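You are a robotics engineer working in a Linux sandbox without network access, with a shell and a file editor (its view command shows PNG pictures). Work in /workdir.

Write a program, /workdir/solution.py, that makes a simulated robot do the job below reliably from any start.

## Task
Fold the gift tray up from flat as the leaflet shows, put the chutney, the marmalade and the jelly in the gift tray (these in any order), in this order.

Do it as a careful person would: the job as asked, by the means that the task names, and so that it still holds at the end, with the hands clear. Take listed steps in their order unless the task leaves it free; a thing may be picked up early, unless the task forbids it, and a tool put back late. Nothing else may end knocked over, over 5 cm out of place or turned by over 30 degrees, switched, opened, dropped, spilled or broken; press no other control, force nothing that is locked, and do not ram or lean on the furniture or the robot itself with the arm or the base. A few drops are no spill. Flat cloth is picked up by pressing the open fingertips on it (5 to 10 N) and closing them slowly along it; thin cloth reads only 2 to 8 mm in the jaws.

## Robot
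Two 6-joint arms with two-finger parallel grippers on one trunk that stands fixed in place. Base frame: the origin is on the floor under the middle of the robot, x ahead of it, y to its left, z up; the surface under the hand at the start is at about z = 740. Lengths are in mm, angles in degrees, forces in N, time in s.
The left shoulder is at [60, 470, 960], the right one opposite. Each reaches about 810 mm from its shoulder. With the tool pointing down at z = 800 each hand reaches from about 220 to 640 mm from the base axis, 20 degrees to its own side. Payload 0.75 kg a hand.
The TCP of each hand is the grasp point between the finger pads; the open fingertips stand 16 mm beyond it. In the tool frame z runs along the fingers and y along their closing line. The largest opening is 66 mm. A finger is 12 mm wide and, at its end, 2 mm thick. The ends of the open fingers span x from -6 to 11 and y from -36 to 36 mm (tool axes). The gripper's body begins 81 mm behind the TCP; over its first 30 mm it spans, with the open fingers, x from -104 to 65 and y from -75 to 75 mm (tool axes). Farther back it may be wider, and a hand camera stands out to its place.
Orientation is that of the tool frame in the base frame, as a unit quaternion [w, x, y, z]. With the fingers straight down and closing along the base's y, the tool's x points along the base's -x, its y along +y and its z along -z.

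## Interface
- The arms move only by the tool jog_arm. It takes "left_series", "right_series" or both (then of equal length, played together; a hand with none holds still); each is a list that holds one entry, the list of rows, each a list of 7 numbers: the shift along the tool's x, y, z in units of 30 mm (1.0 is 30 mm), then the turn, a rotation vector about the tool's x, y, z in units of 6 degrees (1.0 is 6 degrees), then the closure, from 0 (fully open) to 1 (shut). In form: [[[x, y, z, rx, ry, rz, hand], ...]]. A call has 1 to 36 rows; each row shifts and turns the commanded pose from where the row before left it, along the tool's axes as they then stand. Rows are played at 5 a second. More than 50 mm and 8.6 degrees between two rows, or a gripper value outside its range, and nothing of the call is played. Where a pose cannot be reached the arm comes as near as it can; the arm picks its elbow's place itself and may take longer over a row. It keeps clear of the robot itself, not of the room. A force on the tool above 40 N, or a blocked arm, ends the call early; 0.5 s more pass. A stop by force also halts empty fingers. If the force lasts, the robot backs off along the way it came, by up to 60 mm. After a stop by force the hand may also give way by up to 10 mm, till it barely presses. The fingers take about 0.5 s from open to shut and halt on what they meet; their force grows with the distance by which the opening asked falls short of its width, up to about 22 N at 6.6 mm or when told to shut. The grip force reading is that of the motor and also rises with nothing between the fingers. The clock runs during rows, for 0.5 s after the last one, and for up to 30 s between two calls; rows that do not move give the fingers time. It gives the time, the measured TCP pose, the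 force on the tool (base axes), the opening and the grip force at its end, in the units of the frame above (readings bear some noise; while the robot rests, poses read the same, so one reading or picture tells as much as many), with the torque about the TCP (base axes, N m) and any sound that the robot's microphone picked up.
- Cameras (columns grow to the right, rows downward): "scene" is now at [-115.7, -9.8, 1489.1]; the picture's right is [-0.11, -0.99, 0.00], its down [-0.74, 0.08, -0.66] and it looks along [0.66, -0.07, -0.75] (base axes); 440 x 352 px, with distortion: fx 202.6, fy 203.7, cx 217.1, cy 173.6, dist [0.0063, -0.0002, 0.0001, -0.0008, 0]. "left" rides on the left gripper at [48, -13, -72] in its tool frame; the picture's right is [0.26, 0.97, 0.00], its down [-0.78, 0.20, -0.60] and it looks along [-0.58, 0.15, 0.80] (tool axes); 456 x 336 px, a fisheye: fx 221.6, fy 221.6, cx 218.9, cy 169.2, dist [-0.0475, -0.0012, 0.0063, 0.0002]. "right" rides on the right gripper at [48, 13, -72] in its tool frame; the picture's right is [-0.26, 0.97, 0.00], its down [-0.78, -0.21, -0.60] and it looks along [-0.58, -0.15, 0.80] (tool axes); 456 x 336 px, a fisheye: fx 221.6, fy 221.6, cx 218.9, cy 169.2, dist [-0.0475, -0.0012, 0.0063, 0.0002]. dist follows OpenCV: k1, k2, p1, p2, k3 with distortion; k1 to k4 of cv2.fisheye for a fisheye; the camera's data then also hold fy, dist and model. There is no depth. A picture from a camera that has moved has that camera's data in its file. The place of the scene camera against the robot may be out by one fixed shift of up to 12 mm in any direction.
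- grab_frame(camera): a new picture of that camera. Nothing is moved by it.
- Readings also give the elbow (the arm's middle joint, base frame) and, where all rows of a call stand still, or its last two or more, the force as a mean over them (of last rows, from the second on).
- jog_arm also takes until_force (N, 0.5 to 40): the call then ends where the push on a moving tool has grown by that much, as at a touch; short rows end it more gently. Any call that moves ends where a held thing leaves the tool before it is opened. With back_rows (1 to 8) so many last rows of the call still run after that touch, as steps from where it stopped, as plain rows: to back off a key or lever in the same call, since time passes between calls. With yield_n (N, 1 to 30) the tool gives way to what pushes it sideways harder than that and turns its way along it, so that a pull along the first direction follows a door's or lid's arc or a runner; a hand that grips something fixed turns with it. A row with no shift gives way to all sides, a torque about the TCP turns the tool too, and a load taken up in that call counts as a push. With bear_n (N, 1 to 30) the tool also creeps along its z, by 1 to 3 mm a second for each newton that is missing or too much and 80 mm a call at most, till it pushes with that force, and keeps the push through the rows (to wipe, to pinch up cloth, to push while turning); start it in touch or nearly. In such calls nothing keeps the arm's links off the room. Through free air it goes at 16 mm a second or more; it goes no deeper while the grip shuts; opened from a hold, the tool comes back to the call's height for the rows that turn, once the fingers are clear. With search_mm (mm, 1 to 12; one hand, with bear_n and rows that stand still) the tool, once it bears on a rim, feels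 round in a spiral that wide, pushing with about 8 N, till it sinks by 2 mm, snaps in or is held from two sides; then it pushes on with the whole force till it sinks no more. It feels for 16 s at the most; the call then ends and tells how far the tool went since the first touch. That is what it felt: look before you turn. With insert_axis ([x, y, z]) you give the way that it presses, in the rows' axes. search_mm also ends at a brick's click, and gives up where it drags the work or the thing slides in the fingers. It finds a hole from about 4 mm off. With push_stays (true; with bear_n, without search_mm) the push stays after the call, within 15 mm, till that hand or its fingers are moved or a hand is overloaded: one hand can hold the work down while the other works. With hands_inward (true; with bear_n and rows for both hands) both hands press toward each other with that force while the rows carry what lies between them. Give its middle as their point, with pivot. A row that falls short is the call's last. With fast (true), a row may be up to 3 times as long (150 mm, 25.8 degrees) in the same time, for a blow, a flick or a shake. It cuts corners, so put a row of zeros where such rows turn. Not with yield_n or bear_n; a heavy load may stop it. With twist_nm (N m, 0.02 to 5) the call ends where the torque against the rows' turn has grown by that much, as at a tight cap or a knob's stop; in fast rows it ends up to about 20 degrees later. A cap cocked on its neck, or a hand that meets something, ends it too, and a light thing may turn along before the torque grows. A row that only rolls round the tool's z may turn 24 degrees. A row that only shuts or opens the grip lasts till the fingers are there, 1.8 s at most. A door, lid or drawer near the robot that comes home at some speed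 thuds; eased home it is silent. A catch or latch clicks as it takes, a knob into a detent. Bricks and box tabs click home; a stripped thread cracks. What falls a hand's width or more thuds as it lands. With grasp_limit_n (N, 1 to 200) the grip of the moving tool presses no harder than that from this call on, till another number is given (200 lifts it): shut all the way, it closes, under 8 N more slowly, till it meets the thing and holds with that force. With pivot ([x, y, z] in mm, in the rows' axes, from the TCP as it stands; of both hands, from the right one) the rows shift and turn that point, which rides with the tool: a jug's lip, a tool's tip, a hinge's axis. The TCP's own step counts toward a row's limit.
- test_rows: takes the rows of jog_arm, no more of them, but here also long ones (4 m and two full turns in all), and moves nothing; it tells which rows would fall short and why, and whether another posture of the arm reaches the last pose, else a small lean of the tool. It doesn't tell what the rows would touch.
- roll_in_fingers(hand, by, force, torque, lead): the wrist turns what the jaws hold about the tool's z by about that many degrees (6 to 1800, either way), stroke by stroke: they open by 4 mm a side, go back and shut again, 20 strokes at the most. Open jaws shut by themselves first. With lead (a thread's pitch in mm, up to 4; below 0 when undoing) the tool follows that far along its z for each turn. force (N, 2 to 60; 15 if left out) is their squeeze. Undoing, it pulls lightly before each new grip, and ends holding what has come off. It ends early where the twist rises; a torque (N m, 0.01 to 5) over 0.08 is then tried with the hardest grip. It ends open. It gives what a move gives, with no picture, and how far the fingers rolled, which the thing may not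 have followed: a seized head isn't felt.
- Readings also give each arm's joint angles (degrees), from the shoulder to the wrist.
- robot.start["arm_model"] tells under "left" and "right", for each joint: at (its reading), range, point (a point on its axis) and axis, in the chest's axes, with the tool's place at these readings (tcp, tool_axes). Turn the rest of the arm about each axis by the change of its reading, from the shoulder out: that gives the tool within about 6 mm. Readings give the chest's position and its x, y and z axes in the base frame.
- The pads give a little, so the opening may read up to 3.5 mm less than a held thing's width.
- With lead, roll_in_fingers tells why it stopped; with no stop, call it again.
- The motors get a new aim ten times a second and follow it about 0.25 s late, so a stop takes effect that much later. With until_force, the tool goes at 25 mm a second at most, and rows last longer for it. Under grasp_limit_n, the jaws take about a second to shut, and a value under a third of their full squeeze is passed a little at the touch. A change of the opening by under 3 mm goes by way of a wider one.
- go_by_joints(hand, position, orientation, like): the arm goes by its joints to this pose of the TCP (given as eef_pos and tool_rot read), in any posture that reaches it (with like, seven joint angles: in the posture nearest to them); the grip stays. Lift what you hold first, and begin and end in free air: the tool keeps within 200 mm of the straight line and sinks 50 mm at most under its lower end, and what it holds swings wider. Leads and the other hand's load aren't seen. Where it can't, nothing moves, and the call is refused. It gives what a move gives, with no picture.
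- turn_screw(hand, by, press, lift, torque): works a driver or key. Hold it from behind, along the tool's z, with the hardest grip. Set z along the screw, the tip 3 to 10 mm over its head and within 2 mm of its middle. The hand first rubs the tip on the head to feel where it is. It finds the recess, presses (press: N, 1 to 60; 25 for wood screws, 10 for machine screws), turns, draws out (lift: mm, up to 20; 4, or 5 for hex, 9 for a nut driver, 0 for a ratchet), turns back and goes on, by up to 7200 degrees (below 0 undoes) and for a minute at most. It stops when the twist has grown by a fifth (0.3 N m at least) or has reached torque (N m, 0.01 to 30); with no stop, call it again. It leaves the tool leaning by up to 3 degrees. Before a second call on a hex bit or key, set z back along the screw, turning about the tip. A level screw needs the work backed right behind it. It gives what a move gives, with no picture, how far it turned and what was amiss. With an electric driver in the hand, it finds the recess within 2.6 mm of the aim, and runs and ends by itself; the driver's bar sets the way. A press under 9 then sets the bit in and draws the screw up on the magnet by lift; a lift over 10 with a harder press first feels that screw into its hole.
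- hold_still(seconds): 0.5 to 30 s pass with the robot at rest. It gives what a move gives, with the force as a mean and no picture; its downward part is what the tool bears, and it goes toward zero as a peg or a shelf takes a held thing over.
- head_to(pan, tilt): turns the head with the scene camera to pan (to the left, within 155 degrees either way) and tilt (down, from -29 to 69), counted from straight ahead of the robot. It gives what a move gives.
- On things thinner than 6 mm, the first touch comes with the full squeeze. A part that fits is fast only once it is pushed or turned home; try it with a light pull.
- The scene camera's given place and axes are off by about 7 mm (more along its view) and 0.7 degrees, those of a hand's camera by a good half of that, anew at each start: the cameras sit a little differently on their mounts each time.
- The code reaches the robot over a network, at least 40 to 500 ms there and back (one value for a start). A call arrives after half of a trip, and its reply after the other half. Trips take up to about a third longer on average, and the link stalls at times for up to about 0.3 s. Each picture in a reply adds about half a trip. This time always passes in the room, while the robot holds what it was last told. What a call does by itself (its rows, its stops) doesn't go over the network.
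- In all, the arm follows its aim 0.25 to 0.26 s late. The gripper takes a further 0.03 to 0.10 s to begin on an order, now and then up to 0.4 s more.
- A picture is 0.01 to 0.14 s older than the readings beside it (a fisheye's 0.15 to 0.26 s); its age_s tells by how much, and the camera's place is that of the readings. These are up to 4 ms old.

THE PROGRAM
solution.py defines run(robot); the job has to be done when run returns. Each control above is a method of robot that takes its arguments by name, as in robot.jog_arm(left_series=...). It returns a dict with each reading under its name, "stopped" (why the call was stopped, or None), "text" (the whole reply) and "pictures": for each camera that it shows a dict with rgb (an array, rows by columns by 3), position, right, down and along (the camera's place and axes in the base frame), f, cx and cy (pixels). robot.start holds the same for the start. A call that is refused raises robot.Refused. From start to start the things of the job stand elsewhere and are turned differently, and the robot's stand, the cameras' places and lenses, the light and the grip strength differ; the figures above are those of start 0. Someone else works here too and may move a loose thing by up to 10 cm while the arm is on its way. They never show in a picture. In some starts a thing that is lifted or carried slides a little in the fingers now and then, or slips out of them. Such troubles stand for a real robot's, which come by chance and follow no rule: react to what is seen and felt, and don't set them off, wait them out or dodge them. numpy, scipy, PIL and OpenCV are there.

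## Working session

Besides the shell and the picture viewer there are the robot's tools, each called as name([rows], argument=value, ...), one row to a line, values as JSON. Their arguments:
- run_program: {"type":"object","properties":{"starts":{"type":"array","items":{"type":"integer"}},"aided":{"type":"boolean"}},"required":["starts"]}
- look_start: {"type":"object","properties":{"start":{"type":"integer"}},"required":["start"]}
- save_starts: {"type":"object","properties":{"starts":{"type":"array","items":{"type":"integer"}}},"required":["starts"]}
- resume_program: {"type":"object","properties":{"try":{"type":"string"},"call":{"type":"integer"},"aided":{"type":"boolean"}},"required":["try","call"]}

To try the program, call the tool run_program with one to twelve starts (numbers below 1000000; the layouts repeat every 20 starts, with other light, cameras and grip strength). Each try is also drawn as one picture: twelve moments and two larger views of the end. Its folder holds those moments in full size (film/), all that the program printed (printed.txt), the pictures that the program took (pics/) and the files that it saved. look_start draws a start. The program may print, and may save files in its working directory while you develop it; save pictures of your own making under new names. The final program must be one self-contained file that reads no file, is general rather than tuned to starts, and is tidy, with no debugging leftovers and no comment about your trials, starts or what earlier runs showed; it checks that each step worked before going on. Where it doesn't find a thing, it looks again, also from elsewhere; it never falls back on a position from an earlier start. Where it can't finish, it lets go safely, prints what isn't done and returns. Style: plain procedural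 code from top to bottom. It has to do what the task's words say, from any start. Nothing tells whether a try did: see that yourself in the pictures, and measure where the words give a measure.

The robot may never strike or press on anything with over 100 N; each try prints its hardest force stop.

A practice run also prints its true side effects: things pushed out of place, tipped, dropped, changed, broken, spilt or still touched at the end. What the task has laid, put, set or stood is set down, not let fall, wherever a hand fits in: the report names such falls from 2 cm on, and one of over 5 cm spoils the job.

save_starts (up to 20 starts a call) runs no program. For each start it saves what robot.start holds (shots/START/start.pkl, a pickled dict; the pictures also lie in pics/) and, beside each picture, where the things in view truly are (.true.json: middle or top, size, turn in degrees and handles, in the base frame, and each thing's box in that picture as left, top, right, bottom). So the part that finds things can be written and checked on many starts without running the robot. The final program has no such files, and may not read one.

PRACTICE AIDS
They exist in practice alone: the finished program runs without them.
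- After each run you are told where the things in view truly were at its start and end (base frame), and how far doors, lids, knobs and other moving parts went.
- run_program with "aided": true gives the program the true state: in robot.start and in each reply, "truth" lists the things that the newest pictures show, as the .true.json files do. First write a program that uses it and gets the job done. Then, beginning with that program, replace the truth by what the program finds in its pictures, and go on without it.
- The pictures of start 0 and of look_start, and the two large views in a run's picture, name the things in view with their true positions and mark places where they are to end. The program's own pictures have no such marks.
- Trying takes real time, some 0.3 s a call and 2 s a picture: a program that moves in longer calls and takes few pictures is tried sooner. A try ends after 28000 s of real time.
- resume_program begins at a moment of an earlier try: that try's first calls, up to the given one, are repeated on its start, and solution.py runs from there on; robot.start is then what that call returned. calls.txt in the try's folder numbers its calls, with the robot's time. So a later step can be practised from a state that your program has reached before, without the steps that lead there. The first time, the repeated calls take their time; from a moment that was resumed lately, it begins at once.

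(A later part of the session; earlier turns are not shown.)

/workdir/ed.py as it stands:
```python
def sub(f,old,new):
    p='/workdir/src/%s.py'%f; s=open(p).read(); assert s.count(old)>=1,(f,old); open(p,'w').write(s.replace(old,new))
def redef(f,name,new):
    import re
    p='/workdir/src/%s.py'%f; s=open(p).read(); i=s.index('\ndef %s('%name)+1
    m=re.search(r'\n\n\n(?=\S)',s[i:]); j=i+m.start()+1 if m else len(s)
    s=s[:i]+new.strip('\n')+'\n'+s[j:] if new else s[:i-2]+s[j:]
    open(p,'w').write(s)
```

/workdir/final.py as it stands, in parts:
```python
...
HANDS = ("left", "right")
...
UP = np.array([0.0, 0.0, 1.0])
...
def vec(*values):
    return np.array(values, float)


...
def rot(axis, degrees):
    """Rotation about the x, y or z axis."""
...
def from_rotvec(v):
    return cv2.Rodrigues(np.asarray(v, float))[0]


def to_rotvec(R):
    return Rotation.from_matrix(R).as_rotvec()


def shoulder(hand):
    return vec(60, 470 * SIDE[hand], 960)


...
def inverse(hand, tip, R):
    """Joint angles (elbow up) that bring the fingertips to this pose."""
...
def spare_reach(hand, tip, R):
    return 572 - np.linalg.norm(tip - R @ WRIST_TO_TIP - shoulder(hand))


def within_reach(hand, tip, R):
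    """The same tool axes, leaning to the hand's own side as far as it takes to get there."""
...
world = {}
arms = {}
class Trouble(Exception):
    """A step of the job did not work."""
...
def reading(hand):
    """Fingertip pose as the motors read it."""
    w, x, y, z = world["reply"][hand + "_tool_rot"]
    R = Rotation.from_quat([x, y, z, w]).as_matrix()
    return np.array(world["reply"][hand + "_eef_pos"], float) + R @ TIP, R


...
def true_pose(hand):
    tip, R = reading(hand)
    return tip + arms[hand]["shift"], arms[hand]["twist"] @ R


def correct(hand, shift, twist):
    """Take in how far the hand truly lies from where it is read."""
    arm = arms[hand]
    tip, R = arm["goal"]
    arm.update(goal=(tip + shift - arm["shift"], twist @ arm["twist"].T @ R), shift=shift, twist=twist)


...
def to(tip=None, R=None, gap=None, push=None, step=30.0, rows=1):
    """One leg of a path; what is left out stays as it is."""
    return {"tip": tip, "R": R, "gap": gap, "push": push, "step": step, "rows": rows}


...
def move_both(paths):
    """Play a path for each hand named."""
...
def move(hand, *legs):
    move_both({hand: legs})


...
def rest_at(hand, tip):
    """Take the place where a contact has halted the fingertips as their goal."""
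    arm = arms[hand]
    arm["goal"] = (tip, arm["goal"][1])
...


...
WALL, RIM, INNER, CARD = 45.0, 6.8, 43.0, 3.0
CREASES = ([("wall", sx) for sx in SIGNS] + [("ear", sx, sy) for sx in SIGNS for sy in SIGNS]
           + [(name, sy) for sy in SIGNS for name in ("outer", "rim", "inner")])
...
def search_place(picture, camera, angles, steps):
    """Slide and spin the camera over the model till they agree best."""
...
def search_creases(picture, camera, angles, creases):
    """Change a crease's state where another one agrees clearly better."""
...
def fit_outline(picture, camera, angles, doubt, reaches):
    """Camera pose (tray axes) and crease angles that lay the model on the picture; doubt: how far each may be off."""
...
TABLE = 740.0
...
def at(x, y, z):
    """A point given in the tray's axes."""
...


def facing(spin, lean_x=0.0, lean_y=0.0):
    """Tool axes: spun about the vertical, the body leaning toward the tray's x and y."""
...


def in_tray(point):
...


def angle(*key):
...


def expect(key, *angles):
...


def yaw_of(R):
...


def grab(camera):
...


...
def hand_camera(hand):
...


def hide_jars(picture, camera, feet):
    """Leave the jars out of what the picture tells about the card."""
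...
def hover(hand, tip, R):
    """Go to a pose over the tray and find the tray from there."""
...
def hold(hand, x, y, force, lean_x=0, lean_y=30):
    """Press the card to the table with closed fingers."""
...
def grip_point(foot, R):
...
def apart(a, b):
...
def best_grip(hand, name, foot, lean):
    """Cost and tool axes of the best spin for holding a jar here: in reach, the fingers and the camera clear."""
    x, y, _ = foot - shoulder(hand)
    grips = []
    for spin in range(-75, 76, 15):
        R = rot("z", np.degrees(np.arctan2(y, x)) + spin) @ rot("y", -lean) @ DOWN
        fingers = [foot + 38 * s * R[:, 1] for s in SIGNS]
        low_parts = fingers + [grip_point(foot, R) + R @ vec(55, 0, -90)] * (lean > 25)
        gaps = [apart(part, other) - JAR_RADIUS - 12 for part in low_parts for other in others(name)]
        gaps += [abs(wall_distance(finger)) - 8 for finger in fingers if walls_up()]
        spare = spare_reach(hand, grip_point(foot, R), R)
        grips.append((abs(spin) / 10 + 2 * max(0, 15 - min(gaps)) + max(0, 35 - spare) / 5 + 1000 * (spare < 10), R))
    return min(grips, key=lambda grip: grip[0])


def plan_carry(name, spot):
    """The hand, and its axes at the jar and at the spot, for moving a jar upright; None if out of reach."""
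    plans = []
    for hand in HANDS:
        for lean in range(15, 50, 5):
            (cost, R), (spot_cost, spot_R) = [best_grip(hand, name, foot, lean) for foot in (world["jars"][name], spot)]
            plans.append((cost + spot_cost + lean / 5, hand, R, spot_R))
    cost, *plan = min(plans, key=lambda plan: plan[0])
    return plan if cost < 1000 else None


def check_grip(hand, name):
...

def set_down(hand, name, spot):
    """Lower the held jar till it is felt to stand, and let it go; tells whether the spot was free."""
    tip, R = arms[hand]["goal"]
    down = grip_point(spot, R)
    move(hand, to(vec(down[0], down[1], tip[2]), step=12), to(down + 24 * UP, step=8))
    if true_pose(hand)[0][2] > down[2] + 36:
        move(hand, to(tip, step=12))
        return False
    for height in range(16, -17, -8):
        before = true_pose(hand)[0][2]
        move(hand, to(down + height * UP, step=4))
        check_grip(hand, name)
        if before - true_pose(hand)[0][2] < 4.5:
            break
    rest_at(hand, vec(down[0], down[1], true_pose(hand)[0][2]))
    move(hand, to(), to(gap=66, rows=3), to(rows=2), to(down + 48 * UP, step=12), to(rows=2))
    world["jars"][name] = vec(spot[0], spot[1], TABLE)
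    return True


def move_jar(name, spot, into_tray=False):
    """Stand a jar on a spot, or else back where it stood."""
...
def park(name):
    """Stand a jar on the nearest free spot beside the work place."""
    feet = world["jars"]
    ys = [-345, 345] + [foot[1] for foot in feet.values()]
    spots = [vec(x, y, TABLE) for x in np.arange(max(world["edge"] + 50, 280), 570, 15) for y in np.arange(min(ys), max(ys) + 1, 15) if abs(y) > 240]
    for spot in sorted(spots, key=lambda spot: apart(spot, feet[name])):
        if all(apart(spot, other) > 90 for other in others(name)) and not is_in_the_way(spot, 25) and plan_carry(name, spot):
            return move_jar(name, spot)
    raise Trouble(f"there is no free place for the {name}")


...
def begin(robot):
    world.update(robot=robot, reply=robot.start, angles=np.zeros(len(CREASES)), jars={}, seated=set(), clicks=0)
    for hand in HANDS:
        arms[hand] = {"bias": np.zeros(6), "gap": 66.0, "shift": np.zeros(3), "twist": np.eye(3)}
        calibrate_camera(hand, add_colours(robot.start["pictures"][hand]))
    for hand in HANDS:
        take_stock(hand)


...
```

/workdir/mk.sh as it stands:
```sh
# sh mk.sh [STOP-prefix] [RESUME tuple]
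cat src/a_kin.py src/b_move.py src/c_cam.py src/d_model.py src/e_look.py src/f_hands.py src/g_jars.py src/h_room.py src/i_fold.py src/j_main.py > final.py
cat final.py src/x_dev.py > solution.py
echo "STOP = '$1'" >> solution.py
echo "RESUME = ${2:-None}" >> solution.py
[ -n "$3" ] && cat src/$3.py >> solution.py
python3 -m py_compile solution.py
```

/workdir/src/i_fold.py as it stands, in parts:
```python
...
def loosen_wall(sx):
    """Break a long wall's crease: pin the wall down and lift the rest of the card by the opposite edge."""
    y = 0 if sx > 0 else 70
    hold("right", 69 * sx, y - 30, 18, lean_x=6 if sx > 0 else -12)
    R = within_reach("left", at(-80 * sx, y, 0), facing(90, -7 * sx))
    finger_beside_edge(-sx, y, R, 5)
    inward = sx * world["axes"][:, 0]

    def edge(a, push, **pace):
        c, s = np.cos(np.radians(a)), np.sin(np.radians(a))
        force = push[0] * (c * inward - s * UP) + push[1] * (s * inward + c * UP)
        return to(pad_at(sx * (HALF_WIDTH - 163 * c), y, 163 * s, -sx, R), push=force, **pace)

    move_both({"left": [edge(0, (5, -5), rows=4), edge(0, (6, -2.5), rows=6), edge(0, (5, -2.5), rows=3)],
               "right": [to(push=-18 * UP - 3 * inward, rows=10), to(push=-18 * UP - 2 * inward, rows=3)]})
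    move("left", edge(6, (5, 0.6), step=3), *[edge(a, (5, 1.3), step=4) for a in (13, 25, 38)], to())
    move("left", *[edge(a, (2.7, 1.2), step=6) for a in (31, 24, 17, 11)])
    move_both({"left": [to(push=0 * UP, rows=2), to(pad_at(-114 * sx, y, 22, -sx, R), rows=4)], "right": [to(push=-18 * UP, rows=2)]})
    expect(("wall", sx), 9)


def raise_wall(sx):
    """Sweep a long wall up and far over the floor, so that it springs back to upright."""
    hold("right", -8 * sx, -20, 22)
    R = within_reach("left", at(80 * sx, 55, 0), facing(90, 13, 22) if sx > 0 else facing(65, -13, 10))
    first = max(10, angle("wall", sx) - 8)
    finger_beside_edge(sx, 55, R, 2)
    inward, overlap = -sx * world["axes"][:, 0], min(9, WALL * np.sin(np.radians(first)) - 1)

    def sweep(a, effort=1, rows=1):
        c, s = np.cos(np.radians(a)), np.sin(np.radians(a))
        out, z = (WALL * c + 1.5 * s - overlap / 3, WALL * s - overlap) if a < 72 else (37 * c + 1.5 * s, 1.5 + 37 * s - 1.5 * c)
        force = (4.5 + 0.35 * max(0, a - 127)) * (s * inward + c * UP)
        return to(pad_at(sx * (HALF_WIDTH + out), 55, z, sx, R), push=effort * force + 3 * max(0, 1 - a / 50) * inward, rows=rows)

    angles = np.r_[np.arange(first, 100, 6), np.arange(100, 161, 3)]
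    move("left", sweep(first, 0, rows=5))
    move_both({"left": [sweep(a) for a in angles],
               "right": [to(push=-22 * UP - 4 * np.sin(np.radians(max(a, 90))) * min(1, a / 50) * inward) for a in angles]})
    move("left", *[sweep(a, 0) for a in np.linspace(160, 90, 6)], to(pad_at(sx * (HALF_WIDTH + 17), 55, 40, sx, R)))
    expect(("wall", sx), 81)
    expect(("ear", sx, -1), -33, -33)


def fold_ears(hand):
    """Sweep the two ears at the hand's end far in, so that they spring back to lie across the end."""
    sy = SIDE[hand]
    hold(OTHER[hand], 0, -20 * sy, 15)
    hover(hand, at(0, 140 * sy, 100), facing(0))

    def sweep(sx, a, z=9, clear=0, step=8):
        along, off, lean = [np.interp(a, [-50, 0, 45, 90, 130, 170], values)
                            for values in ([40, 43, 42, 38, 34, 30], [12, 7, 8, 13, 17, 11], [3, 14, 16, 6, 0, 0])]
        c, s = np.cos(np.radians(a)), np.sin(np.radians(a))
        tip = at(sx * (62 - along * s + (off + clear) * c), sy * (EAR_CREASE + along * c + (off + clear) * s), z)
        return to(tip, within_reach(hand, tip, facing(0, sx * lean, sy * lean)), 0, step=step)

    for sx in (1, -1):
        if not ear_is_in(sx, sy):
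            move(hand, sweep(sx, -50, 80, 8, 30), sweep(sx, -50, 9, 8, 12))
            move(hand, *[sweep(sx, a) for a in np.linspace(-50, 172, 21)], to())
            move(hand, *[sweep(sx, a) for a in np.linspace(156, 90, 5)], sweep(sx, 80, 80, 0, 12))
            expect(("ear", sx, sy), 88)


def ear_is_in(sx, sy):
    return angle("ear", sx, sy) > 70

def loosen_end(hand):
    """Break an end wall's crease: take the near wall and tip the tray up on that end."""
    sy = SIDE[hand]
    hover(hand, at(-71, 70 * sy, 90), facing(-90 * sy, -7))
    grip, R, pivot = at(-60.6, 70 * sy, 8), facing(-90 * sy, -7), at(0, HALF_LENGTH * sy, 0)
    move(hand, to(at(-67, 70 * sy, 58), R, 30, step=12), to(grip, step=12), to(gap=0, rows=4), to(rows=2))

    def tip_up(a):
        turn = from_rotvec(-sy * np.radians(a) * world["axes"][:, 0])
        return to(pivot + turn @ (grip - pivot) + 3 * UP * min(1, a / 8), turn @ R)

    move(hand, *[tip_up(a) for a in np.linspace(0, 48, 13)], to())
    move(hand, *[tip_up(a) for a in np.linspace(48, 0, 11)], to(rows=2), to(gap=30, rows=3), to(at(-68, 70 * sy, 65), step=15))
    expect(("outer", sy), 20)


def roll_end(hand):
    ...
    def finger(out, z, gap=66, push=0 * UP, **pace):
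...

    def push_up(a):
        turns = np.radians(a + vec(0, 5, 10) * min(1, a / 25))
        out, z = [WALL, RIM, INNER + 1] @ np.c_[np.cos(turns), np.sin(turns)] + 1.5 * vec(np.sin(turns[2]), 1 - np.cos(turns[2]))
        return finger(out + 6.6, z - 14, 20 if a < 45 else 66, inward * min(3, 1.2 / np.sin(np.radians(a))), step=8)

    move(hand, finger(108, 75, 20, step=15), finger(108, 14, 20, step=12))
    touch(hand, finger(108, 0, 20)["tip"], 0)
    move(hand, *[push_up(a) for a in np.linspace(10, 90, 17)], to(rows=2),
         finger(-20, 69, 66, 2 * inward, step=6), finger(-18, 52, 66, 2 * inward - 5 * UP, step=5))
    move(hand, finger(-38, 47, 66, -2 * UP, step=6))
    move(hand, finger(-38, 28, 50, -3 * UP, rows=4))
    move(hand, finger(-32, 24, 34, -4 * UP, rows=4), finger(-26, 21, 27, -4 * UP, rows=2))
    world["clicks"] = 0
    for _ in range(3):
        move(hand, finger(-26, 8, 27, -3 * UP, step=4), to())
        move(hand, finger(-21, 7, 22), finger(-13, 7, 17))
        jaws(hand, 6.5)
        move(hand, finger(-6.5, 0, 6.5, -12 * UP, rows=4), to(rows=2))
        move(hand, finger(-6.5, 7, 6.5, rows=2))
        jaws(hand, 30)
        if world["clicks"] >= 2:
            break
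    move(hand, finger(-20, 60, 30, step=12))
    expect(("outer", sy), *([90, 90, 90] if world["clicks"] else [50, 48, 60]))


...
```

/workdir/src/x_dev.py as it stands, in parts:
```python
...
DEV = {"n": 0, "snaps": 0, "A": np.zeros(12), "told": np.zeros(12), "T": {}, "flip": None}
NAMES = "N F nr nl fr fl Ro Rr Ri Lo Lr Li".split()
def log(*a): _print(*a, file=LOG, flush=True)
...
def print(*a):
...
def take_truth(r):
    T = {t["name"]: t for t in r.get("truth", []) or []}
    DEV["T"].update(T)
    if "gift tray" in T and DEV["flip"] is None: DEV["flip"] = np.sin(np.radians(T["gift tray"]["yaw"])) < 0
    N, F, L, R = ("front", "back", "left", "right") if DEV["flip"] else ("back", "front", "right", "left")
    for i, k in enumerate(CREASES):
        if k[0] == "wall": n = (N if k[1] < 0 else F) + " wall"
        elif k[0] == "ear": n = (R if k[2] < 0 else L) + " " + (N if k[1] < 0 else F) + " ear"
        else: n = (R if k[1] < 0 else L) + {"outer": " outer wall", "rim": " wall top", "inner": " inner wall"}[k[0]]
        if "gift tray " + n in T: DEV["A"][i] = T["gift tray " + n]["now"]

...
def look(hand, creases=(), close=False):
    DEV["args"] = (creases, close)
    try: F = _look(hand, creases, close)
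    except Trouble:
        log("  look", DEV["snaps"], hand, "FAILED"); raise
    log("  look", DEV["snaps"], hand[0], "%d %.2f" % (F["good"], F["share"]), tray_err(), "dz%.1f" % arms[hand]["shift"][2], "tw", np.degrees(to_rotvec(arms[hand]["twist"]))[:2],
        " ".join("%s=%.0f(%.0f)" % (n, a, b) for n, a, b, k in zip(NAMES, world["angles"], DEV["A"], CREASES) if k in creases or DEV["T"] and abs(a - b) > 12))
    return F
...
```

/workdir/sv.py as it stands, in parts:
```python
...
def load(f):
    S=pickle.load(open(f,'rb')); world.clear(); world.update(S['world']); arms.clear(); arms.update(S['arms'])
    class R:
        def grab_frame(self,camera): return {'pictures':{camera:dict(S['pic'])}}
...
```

```bash
cd /workdir; python3 - <<'E'
import pickle,cv2,numpy as np
ims=[]
for n in (31,42):
    S=pickle.load(open('runs/032_start7/snap_%03d.pkl'%n,'rb')); im=S['pic']['rgb'][...,::-1]
    ims.append(cv2.resize(im[120:260,120:290],(680,560),interpolation=cv2.INTER_CUBIC))
a=np.hstack(ims); ims=[]
for n in (32,43):
    S=pickle.load(open('runs/032_start7/snap_%03d.pkl'%n,'rb')); im=S['pic']['rgb'][::-1,::-1,::-1]
    ims.append(cv2.resize(im,(680,500),interpolation=cv2.INTER_CUBIC))
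cv2.imwrite('v/a.png',np.vstack([a,np.hstack(ims)]))
E
```

```text
(no output)
```

View /workdir/v/a.png

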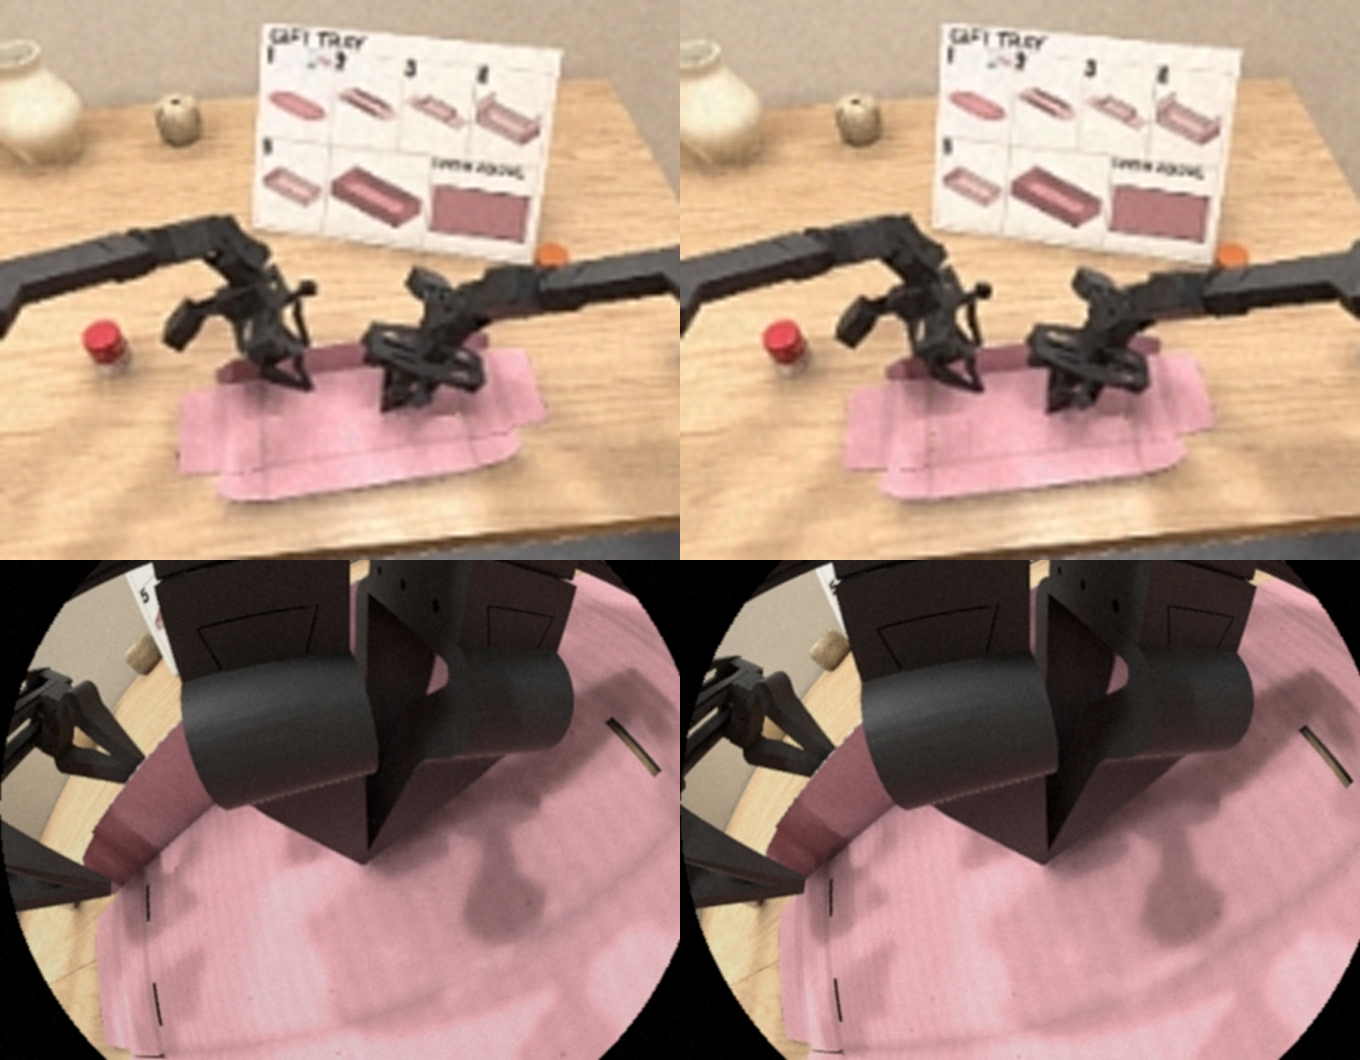

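```bash
cd /workdir; for s in 7 0; do echo S$s; awk '/== loosen the left end/,0' runs/031_start$s/log.txt | grep -v "look_round\|survey\|hover:\|hold:\|touch:\|take_stock\|let_go\|pick_up\|set_down\|inspect:\|finger_bes" | cut -c1-150 | head -32; done; ls old; ls runs
```

```text
S7
== loosen the left end call 269 t=631
  look 64 l 144 0.89 err[-3  0 -1] dz1.1 tw [ 1.2 -2.1] nl=107(89) fl=114(87)
#274 loosen_end:5 l[-58 67 12] e[3 -3 4] w2 | N=82 @[393 3 5] 
#275 loosen_end:11 l[-56 92 51] e[4 -1 5] w2 | N=85 Lo=47 @[377 37 4] 
#276 loosen_end:12 l[-69 70 65] e[-1 0 0] w30 | N=81 Lo=20 @[392 3 5] 
  look 65 l 211 0.97 err[-2 -1  0] dz-0.2 tw [ 2.4 -1.5] nl=105(88) fl=112(86) Lo=19(20)
== roll the left end in call 278 t=658
  look 67 r 91 0.94 err[-3  1  1] dz3.3 tw [0.8 0.3] nl=105(88) fl=105(86)
  touch r 0.7
  look 68 l 75 1.00 err[-1  0  0] dz0.1 tw [ 2.8 -1.6] nl=105(88) fl=105(86)
#288 roll_end:15 l[-1 238 15] e[-1 -1 1] w20 | 
  touch l 1.1
#291 roll_end:17 l[0 150 85] e[0 14 33] w66 | Lo=81 Lr=16 Li=13 
#292 roll_end:17 l[-1 130 54] e[-1 -5 2] w66 | fl=95 Lo=87 Lr=65 Li=17 
#293 roll_end:19 l[1 119 49] e[1 4 2] w65 | F=78 nl=114 fl=106 Lo=94 Lr=62 Li=26 
#294 roll_end:20 l[4 104 39] e[4 -4 11] w50 | nl=109 fl=104 Lr=48 Li=60 
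#295 roll_end:21 l[3 108 27] e[3 0 6] w30 | nl=89 fl=89 Lo=87 Lr=50 Li=89 !! ['stopped in row 6 (left hand): the held thing left the tool; the command
#296 roll_end:21 l[4 108 23] e[4 0 2] w27 | fl=90 Lo=89 Li=96 
#297 roll_end:24 l[1 109 6] e[1 1 -2] w27 | F=80 Li=104 
#298 roll_end:25 l[-2 115 5] e[-2 -1 -2] w19 | Li=114 
#299 roll_end:26 l[0 119 4] e[0 3 -3] w9 | F=82 Lo=91 Lr=57 Li=122 
#300 roll_end:27 l[0 119 3] e[0 1 3] w9 | Lr=60 Li=119 
#301 roll_end:28 l[1 119 5] e[1 1 -2] w9 | 
#302 roll_end:29 l[2 117 7] e[2 0 0] w30 | Lo=87 Lr=44 Li=102 @[388 10 5] 
#303 roll_end:24 l[0 111 4] e[0 2 -4] w28 | Lr=38 Li=111 @[388 3 6] !! ['stopped in row 4 (left hand): the held thing left the tool; the commanded pos
#304 roll_end:24 l[0 110 5] e[0 2 -3] w34 | F=80 nl=87 fl=86 Lo=55 Lr=26 Li=79 @[390 -16 6] 
#305 roll_end:25 l[-1 114 5] e[-1 -3 -2] w34 | Lo=53 
#306 roll_end:26 l[-1 114 5] e[-1 -3 -2] w34 | 
#307 roll_end:27 l[-1 117 2] e[-1 0 2] w34 | @[388 -10 5] 
#308 roll_end:28 l[0 115 7] e[0 -3 0] w34 | Lo=55 Lr=24 
#309 roll_end:29 l[0 114 7] e[0 -3 0] w34 | 
#310 roll_end:24 l[1 109 5] e[1 1 -3] w34 | @[391 -18 6] 
S0
== loosen the left end call 177 t=428
  look 44 l 153 0.95 err[1 4 1] dz0.1 tw [-0.5 -1.1] fl=112(89)
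#182 loosen_end:5 l[-59 66 10] e[1 -4 2] w2 | N=82 
#183 loosen_end:11 l[-62 91 47] e[-2 -2 1] w2 | N=84 Lo=22 Lr=5 Li=3 @[397 42 2] 
#184 loosen_end:12 l[-69 68 66] e[-1 -2 1] w30 | N=82 Lo=7 Lr=1 Li=1 @[406 9 3] 
  look 45 l 209 0.96 err[1 2 0] dz0.6 tw [ 0.2 -0.6] fl=112(88) Lo=7(7)
PRINT loosen the left end: not done yet
  look 47 l 202 0.95 err[1 2 0] dz0.6 tw [ 0.3 -0.5] fl=112(88) Lo=7(7)
  look 48 l 179 0.85 err[14  7  0] dz-0.0 tw [ 0.9 -4. ] fl=112(88)
#193 loosen_end:5 l[-60 67 10] e[1 -3 2] w2 | N=85 @[417 9 2] 
#194 loosen_end:11 l[-61 91 48] e[-1 -1 2] w2 | N=86 Lo=40 @[413 54 4] 
#195 loosen_end:12 l[-69 68 66] e[-1 -2 1] w30 | N=82 Lo=16 @[419 12 3] 
  look 49 l 204 0.95 err[3 1 1] dz-0.6 tw [ 0.1 -1.8] fl=112(88) Lo=15(16)
== roll the left end in call 197 t=486
  look 51 r 78 0.95 err[-3  4  1] dz1.5 tw [0.5 2.8] fl=103(88)
  touch r -0.1
  look 52 l 71 0.97 err[3 4 1] dz0.4 tw [ 0.6 -2. ] fl=103(88)
#207 roll_end:15 l[-1 239 14] e[-1 0 0] w20 | 
  touch l 0.8
#210 roll_end:17 l[0 151 85] e[0 15 33] w66 | Lo=76 Lr=21 Li=16 
#211 roll_end:17 l[-2 127 56] e[-2 -9 4] w66 | nl=101 fl=101 Lo=92 Lr=50 Li=24 
#212 roll_end:19 l[0 118 50] e[0 2 3] w65 | nl=133 fl=106 Lo=95 Lr=43 Li=46 
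#213 roll_end:20 l[4 102 40] e[4 -6 12] w49 | nl=119 fl=100 Lo=94 Lr=29 Li=77 
#214 roll_end:21 l[4 99 39] e[4 -9 18] w36 | N=80 nl=114 fl=98 Lr=18 Li=91 
#215 roll_end:24 l[4 99 38] e[4 -9 30] w36 | nl=112 Lr=17 Li=95 
#216 roll_end:25 l[4 100 38] e[4 -16 31] w35 | nl=109 fl=95 Lo=92 Lr=14 Li=99 
#217 roll_end:26 l[5 105 37] e[5 -11 30] w26 | N=82 F=73 nl=90 fl=91 Lo=90 Li=111 
#218 roll_end:27 l[5 106 35] e[5 -11 35] w25 | Lr=20 !! ['stopped in row 5 (left hand): the force on the tool passed its limit at 43 N (the readings a
PRINT roll the left end in: stopped in row 5 (left hand): the force on the tool passed its limit at 43 N (the readings are from after the stop); the c
  look 54 l 136 0.67 err[  0 -20   0] dz2.9 tw [-0.7  1. ] fr=99(86) fl=103(86) Lo=41(52) Lr=0(23) Li=0(64)
  look 55 r 75 0.76 err[ 0  5 -1] dz7.8 tw [2.1 3.6] fr=99(86) fl=103(86) Lo=23(52) Lr=0(23) Li=0(64)
  touch r 6.0
e1.py
e2.py
e3.py
e4.py
e5.py
e6.py
e7.py
e8.py
e9.py
lib.py
src1
x_look.py
002_start12
003_start0
004_start0
004_start16
004_start8
005_start18
006_start18
007_start18
008_start18
009_start18
010_start7
011_start7
012_start27
012_start47
012_start7
013_start27
013_start7
014_start7
015_start7
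016_start27
016_start7
017_start7
018_start7
019_start7
020_start7
021_start7
022_start7
023_start7
024_start7
025_start7
026_start7
027_start7
028_start7
029_start7
030_start0
030_start2
030_start7
031_start0
031_start2
031_start7
032_start7
```

```bash
cd /workdir; python3 - <<'E'
from ed import *
redef('e_look','look','''
def look(hand, creases=(), close=False):
    """Find the tray with a hand's camera: its place, its creases' angles, and the hand's true height and lean."""
    arm, picture = arms[hand], grab(hand)
    if not close:
        height, *lean = np.median(arm["errors"], 0)
        correct(hand, height * UP, from_rotvec(lean))
    place, axes = hand_camera(hand)
    hide_jars(picture, (place, axes), world["jars"].values())
    camera, angles = (in_tray(place), world["axes"].T @ axes), world["angles"]

    def loose():
        return np.array([0 if key[0] != "wall" and a > 70 else 12 if key in creases else 0 if abs(a) < 3 else 1.5
                         for key, a in zip(CREASES, angles)])

    if close:
        fit = fit_outline(picture, camera, angles, np.r_[4, 4, 1, 0.2, 0.2, 0.5, 0.3 * loose()], (12, 8, 5, 3, 3))
    else:
        known = 1 / min(len(arm["errors"]) ** 2, 10)
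        for _ in range(3):
            doubt = np.r_[10, 10, 10 * known, 3 * known, 3 * known, 3, loose()]
            fit = max((fit_outline(picture, guess, angles, doubt, (20, 12, 8, 5, 3, 3))
                       for guess in (camera, search_place(picture, camera, angles, (16, 8, 4)))), key=lambda fit: fit["good"] * fit["share"])
            angles = search_creases(picture, fit["camera"], fit["angles"], creases)
            if angles is fit["angles"]:
                break
    if fit["good"] < 30 or fit["share"] < 0.6:
        raise Trouble(f"the {hand} camera doesn't make out the tray")
    R = fit["camera"][1] @ arm["camera"][1].T
    tip = fit["camera"][0] - R @ arm["camera"][0]
    read_tip, read_R = reading(hand)
    axes = rot("z", yaw_of(read_R @ R.T))
    shift, twist = (TABLE + tip[2] - read_tip[2]) * UP, axes @ R @ read_R.T
    world.update(origin=read_tip + shift - axes @ tip, axes=axes, angles=fit["angles"])
    arm["errors"] = [np.r_[shift[2], to_rotvec(twist)]] + [error for error in arm["errors"] if error.any()]
    correct(hand, shift, twist)
    return fit
''')
E
cat > t7.py <<'E'
# replay all looks of a run with the current look(), keeping the history
import sys,glob
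from sv import *
np.set_printoptions(precision=1,suppress=True,linewidth=200)
NAMES = "N F nr nl fr fl Ro Rr Ri Lo Lr Li".split()
for run in sys.argv[1:]:
    H={h:[np.zeros(4)] for h in HANDS}
    old={int(l.split()[1]):l for l in open('runs/%s/log.txt'%run) if l.startswith('  look')}
    for f in sorted(glob.glob('runs/%s/snap_*.pkl'%run)):
        S=load(f); h=S['cam']; n=int(f[-7:-4])
        if h=='scene' or isinstance(S['args'],str): continue
        arms[h]['errors']=H[h]
        try: F=look(h,*S['args'])
        except Trouble: print(n,'FAIL',old[n][:60]); continue
        H[h]=arms[h]['errors']; g=S['T']['gift tray']
        e=np.r_[world["origin"][:2], yaw_of(world["axes"])]-np.r_[g["centre"][:2], g["yaw"] % 180 - 90]
        print(re.sub(' +',' ','%d %s %s %d %.2f %s dz%.1f %s %s | %s'%(n,h[0],in_tray(true_pose(h)[0])[:2].round(-1).astype(int),F['good'],F['share'],e.round().astype(int),arms[h]['shift'][2],np.degrees(to_rotvec(arms[h]['twist']))[:2],
          " ".join("%s=%.0f(%.0f)" % (n, a, b) for n, a, b in zip(NAMES, world["angles"], S["A"]) if abs(a-b)>8),' '.join(old[n].split()[3:]).split('tw')[0])))
E
cat lib.py; sh mk.sh ""; python3 t7.py 031_start0
```

```text
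exec("".join(open("/workdir/src/%s.py"%n).read() for n in "a_kin b_move c_cam d_model e_look f_hands g_jars h_room i_fold j_main".split()))
import pickle, glob
np.set_printoptions(precision=2, suppress=True, linewidth=200)
def load_data(d):
    out=[]
    with open(d+'/data.pkl','rb') as f:
        while True:
            try: out.append(pickle.load(f))
            except EOFError: return out
def torques(h):
    r=world['reply']; q=inverse(h,*reading(h))
    tip,R,P,A=forward(h,q); F=np.array(r[h+'_force']); T=np.array(r[h+'_ft_torque'])
    return q,-(np.cross(A,tip-R@TIP-P)@F/1000+A@T)
import json
def shot(s):
    S=pickle.load(open('/workdir/shots/%d/start.pkl'%s,'rb'))
    T={}
    for f in glob.glob('/workdir/shots/%d/pics/*.true.json'%s):
        J=json.load(open(f))
        T.update({t['name']:t for t in (J if isinstance(J,list) else J['things'])})
    return S,T
8 l [ 0 190] 110 0.92 [-1 3 1] dz2.8 [ 0.4 -0.2] | 110 0.92 err[-1 3 1] dz2.9 
9 r [ 0 -90] 134 0.94 [-3 2 2] dz4.0 [0.8 2.2] | 134 0.94 err[-3 2 2] dz3.9 
10 l [-20 200] 211 0.96 [3 3 1] dz1.8 [ 0.4 -1. ] | 211 0.96 err[3 3 1] dz1.8 
12 l [ 0 100] 115 0.89 [0 3 1] dz2.2 [ 0.3 -0.4] | 116 0.89 err[0 3 1] dz2.2 
13 r [ 0 -90] 113 0.91 [-5 1 2] dz4.1 [0. 3.1] | 112 0.90 err[-5 1 2] dz4.1 
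14 l [-10 190] 205 0.93 [2 3 1] dz2.0 [ 0.3 -0.6] | 205 0.93 err[2 3 1] dz1.8 
16 r [ 70 -30] 87 0.99 [-4 2 1] dz2.4 [1. 2.9] | 87 0.99 err[-4 3 1] dz1.8 
17 l [-80 -10] 121 1.00 [ 0 11 1] dz1.7 [-0.1 -0.9] | 119 1.00 err[2 7 1] dz-0.4 
18 l [-80 0] 113 0.99 [2 7 1] dz-0.1 [-0.5 -1.7] | 115 1.00 err[1 6 1] dz0.3 
19 l [ 0 190] 201 0.93 [1 3 1] dz1.4 [ 0.3 -0.8] | 201 0.93 err[2 3 1] dz1.1 
21 r [-70 30] 158 1.00 [-4 13 2] dz1.5 [0.3 2.9] | 157 1.00 err[-4 10 2] dz-0.5 
22 l [70 80] 116 1.00 [0 3 1] dz0.3 [ 0.2 -1.3] | 115 0.99 err[0 3 1] dz0.1 
23 l [80 70] 96 0.97 [0 4 1] dz0.6 [ 0. -1.3] | 96 0.97 err[0 4 1] dz0.9 
24 l [ 0 190] 199 0.93 [1 3 0] dz0.8 [ 0.4 -0.9] | 203 0.93 err[2 3 0] dz0.5 
26 r [ 0 -20] 119 0.94 [-4 3 1] dz2.7 [0.4 2.8] | 118 0.92 err[-3 2 1] dz2.5 
27 l [70 50] 121 1.00 [-1 3 0] dz-0.3 [ 0.3 -1.5] | 123 1.00 err[0 3 0] dz0.3 
28 l [80 50] 97 0.96 [-1 3 0] dz0.1 [ 0.4 -1.9] | 98 0.97 err[-1 3 0] dz-0.5 
29 l [ 0 190] 224 0.93 [1 3 1] dz1.6 [ 0.3 -1. ] nl=-14(0) | 224 0.93 err[2 3 1] dz1.5 
31 r [ 10 -20] 110 1.00 [-4 2 2] dz3.3 [0.4 2.9] nl=-14(0) | 110 1.00 err[-4 0 2] dz3.7 
32 l [-80 30] 123 0.90 [1 6 1] dz0.8 [-0.3 -0.9] nl=-13(0) | 131 0.99 err[1 4 1] dz0.5 
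33 l [-80 40] 110 0.99 [1 4 1] dz1.5 [-1.1 -1. ] | 109 0.99 err[1 3 1] dz2.0 
34 l [ 0 190] 229 0.89 [3 3 1] dz1.9 [ 0.2 -1.1] | 231 0.90 err[4 3 1] dz1.8 
36 r [ 0 -20] 122 0.99 [-2 3 1] dz3.3 [0.6 2.8] | 128 1.00 err[-2 4 1] dz3.1 
37 l [-10 140] 100 0.94 [2 4 1] dz0.8 [ 0.4 -0.9] | 103 0.97 err[1 5 1] dz0.2 
38 l [ 0 190] 240 0.91 [1 2 1] dz1.4 [ 0.3 -0.9] | 241 0.92 err[1 2 1] dz1.5 
40 l [ 0 20] 109 0.99 [0 0 0] dz1.5 [ 0.1 -1. ] fl=125(89) | 110 0.99 err[0 0 0] dz1.4 
41 r [ 0 -150] 87 0.90 [-6 4 2] dz3.0 [0.2 2.8] fl=125(89) | 90 0.96 err[-8 2 2] dz2.6 
42 r [ 0 -190] 189 0.94 [-7 4 2] dz2.2 [-0.3 3.1] fl=125(89) | 195 0.94 err[-9 3 2] dz3.2 
44 l [-90 70] 143 0.91 [1 4 1] dz1.1 [-0.3 -0.8] fr=98(86) fl=111(89) | 153 0.95 err[1 4 1] dz0.1 
45 l [ 0 190] 209 0.96 [2 2 0] dz0.7 [ 0.2 -0.8] fl=112(88) | 209 0.96 err[1 2 0] dz0.6 
47 l [ 0 190] 203 0.96 [1 2 0] dz0.6 [ 0.3 -0.8] fl=112(88) | 202 0.95 err[1 2 0] dz0.6 
48 l [-80 70] 159 0.74 [11 6 0] dz3.6 [ 0.8 -1.9] fl=112(88) | 179 0.85 err[14 7 0] dz-0.0 
49 l [ 0 190] 202 0.93 [2 1 1] dz0.4 [ 0.2 -1. ] fl=112(88) | 204 0.95 err[3 1 1] dz-0.6 
51 r [ 0 -20] 75 0.89 [-4 2 2] dz1.6 [0.2 3. ] fl=112(88) | 78 0.95 err[-3 4 1] dz1.5 
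52 l [-10 190] 74 0.99 [2 3 1] dz1.0 [ 0.3 -1.1] fl=103(88) | 71 0.97 err[3 4 1] dz0.4 
54 l [ 0 190] 183 0.96 [3 4 0] dz1.5 [ 0.3 -1.2] fl=103(86) Lr=48(23) | 136 0.67 err[ 0 -20 0] dz2.9 
55 r [ 0 -40] 64 0.70 [-3 2 1] dz3.2 [0.4 2.8] fr=99(86) fl=103(86) Lo=41(52) Lr=0(23) Li=0(64) | 75 0.76 err[ 0 5 -1] dz7.8 
56 FAIL   look 56 left FAILED

58 l [ 0 210] 137 0.76 [ 3 -10 0] dz3.0 [-0.1 -1. ] fr=99(86) fl=103(86) Lr=0(23) Li=0(64) | 134 0.71 err[ 1 -19 0] dz6.0 
59 r [ 0 -40] 57 0.70 [-5 1 1] dz3.1 [0.3 2.8] fr=101(86) fl=102(86) Lr=0(23) Li=0(64) | 74 0.76 err[ 2 3 -2] dz11.5 
60 FAIL   look 60 left FAILED

62 l [ 10 200] 153 0.91 [2 1 0] dz1.6 [ 0.3 -1.1] fr=101(86) fl=102(86) Lr=45(23) Li=25(63) | 131 0.74 err[ 1 -21 0] dz6.4 
63 r [ 0 -40] 57 0.72 [-5 1 1] dz3.1 [0.2 2.8] fr=104(86) fl=102(86) Lo=42(51) Lr=0(23) Li=0(63) | 66 0.74 err[ 2 -26 1] dz10.5 
64 FAIL   look 64 left FAILED

66 l [ 0 40] 87 0.85 [0 2 0] dz2.5 [ 0.3 -1.2] fr=104(86) fl=102(86) Lo=35(51) Lr=0(22) Li=0(63) | 79 0.77 err[ 1 -7 0] dz5.8 
67 r [ 0 -70] 68 0.96 [-4 2 1] dz4.4 [0.4 2.7] nr=95(86) fl=102(86) Lo=37(50) Lr=0(22) Li=0(64) | 77 0.97 err[-3 1 1] dz5.5 
68 l [ 0 190] 140 0.74 [1 0 1] dz2.6 [ 0.1 -1.1] nr=95(85) fl=102(86) Lo=37(50) Lr=0(22) Li=0(64) | 143 0.75 err[ 2 -2 1] dz4.4 
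70 l [ 0 190] 135 0.80 [ 2 -1 1] dz2.3 [ 0.2 -1.1] fl=101(86) Lr=0(22) Li=0(64) | 139 0.81 err[ 3 -3 1] dz3.9 
71 r [ 10 -20] 49 0.69 [-5 -1 2] dz2.8 [-0.1 2.9] fl=101(86) Lr=0(22) Li=0(64) | 55 0.71 err[-4 0 2] dz3.4 
72 FAIL   look 72 left FAILED
```

```bash
cd /workdir; python3 - <<'E'
s=open('sv.py').read()
s=s.replace("    class R:","    for h in HANDS: arms[h].setdefault('errors',[np.r_[arms[h]['shift'][2],to_rotvec(arms[h]['twist'])]]*4)\n    if os.environ.get('TRUE'): world['angles']=S['A'].copy()\n    class R:")
open('sv.py','w').write(s)
E
TRUE=1 python3 sv.py 2 1.6 31:0:44,48,42,45
```

```text
(no output)
```

View /workdir/v/a.png

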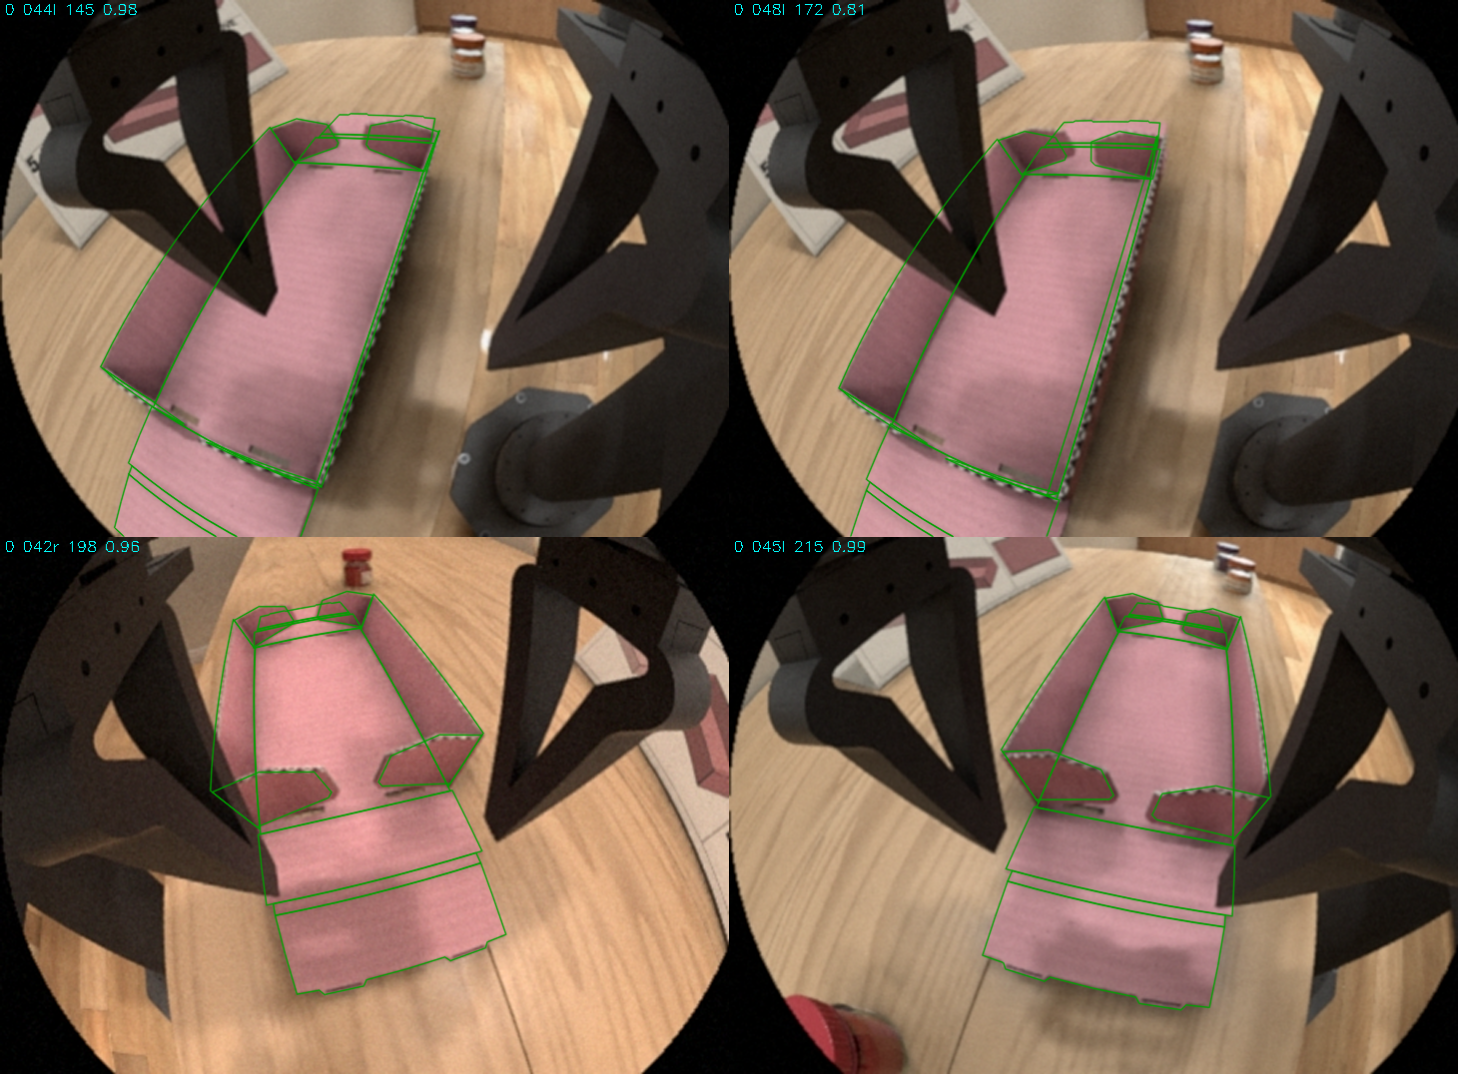

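```bash
cd /workdir; python3 - <<'E'
from ed import *
sub('j_main','"twist": np.eye(3)}','"twist": np.eye(3), "errors": [np.zeros(4)]}')
redef('g_jars','set_down','''
def set_down(hand, name, spot):
    """Lower the held jar till it is felt to stand, and let it go; tells whether the spot was free."""
    tip, R = arms[hand]["goal"]
    down = grip_point(spot, R)
    move(hand, to(vec(down[0], down[1], tip[2]), step=12), to(down + 22 * UP, step=8))
    if true_pose(hand)[0][2] > down[2] + 36:
        move(hand, to(tip, step=12))
        return False
    step = np.clip(apart(spot, shoulder(hand)) ** 2 / 35000, 3.5, 8)
    for height in np.arange(22 - step, -17, -step):
        before = true_pose(hand)[0][2]
        move(hand, to(down + height * UP, step=4))
        check_grip(hand, name)
        if before - true_pose(hand)[0][2] < 0.55 * step:
            break
    rest_at(hand, vec(down[0], down[1], true_pose(hand)[0][2]))
    move(hand, to(), to(gap=66, rows=3), to(rows=2), to(down + 48 * UP, step=12), to(rows=2))
    world["jars"][name] = vec(spot[0], spot[1], TABLE)
    return True
''')
sub('g_jars','''        spare = spare_reach(hand, grip_point(foot, R), R)
''','''        spare = min(spare_reach(hand, grip_point(foot, R), R), inverse(hand, grip_point(foot, R), R)[4])
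''')
sub('g_jars','for lean in range(15, 50, 5)','for lean in range(0, 50, 5)')
sub('g_jars','cost + spot_cost + lean / 5','cost + spot_cost + abs(lean - 15) / 5')
sub('h_room','sorted(spots, key=lambda spot: apart(spot, feet[name]))','sorted(spots, key=lambda spot: apart(spot, feet[name]) + max(0, 350 - spot[0]))')
sub('i_fold','''    move_both({"left": [edge(0, (5, -5), rows=4), edge(0, (6, -2.5), rows=6), edge(0, (5, -2.5), rows=3)],
               "right": [to(push=-18 * UP - 3 * inward, rows=10), to(push=-18 * UP - 2 * inward, rows=3)]})
    move("left", edge(6, (5, 0.6), step=3), *[edge(a, (5, 1.3), step=4) for a in (13, 25, 38)], to())''',
'''    move_both({"left": [edge(0, (5, -5), rows=4), edge(0, (7, -2.5), rows=6), edge(0, (7, -1), rows=3)],
               "right": [to(push=-18 * UP - 3 * inward, rows=10)]})
    move("left", edge(2, (7, 0.3), step=1.5), edge(6, (6, 0.6), step=3), *[edge(a, (5, 1.3), step=4) for a in (13, 25, 40)], to())''')
sub('i_fold','''    hold("right", -8 * sx, -20, 22)''','''    hold("right", -2 * sx, -20, 20)''')
sub('i_fold','''    first = max(10, angle("wall", sx) - 8)''','''    first = max(9, angle("wall", sx))''')
sub('i_fold','min(9, WALL * np.sin(np.radians(first)) - 1)','min(11, WALL * np.sin(np.radians(first)))')
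sub('i_fold','''        out, z = (WALL * c + 1.5 * s - overlap / 3, WALL * s - overlap) if a < 72 else (37 * c + 1.5 * s, 1.5 + 37 * s - 1.5 * c)''',
'''        out, z = (WALL * c + 1.5 * s - overlap / 3, WALL * s - overlap) if a < 72 else (35 * c + 1.5 * s, 35 * s - 1.5 * c)''')
sub('i_fold','''np.arange(100, 161, 3)]
    move("left", sweep(first, 0, rows=5))''','''np.arange(100, 164, 3), 163, 163]
    move("left", to(sweep(first)["tip"] - 8 * inward, push=0 * UP, rows=2, step=10), sweep(first, 0, rows=4))''')
sub('i_fold','''            expect(("ear", sx, sy), 88)
''','''            expect(("ear", sx, sy), 88)
            # The sweep presses the long wall outward; nudge it upright again.
            R = within_reach(hand, at(88 * sx, 100 * sy, 35), facing(0))
            move(hand, *[to(at(x * sx, 100 * sy, z), R, step=step) for x, z, step in ((90, 70, 25), (90, 35, 12), (66, 35, 5), (66, 35, 5), (80, 40, 8), (80, 80, 15))])
''')
sub('i_fold','hover(hand, at(-71, 70 * sy, 90), facing(-90 * sy, -7))','hover(hand, at(-35, 120 * sy, 90), facing(-90 * sy, -7))')
sub('i_fold','at(-60.6, 70 * sy, 8)','at(-60.6, 78 * sy, 6)')
sub('i_fold','to(at(-67, 70 * sy, 58), R, 30, step=12)','to(at(-67, 78 * sy, 64), R, 30, step=12), to()')
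sub('i_fold','3 * UP * min(1, a / 8)','7 * UP * min(1, a / 12)')
sub('i_fold','np.linspace(0, 48, 13)','np.linspace(0, 50, 13)')
sub('i_fold','np.linspace(48, 0, 11)','np.linspace(50, 0, 11)')
sub('i_fold','at(-68, 70 * sy, 65)','at(-68, 78 * sy, 65)')
s=open('src/i_fold.py').read()
i=s.index('    move(hand, *[push_up(a)'); j=s.index('    move(hand, finger(-20, 60, 30, step=12))')
s=s[:i]+'''    move(hand, *[push_up(a) for a in np.linspace(10, 90, 17)], to(rows=2))
    move(hand, finger(-24, 68, 66, inward, step=5), to())
    move(hand, finger(-24, 52, 44, -4 * UP, step=4))
    move(hand, finger(-23, 40, 32, -3 * UP, rows=3))
    move(hand, finger(-20, 31, 24, -2 * UP - inward, rows=2))
    move(hand, finger(-14, 26, 16, -2 * UP, rows=2))
    world["clicks"] = 0
    for gap in (6, 4.5, 3):
        move(hand, finger(-3 - gap / 2, 24, gap, -2 * UP, rows=2), to(rows=2))
        move(hand, finger(-3 - gap / 2, 10, gap, -12 * UP, rows=6), to(rows=2))
        rest_at(hand, finger(-3 - gap / 2, in_tray(true_pose(hand)[0])[2], gap)["tip"])
        move(hand, to(push=0 * UP, rows=2))
        move(hand, to(gap=15), to(), finger(-11, 26, 15, step=6))
        if world["clicks"] >= 2:
            break
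'''+s[j:]
open('src/i_fold.py','w').write(s)
E
sh mk.sh "loosen the right"
```

```text
(no output)
```

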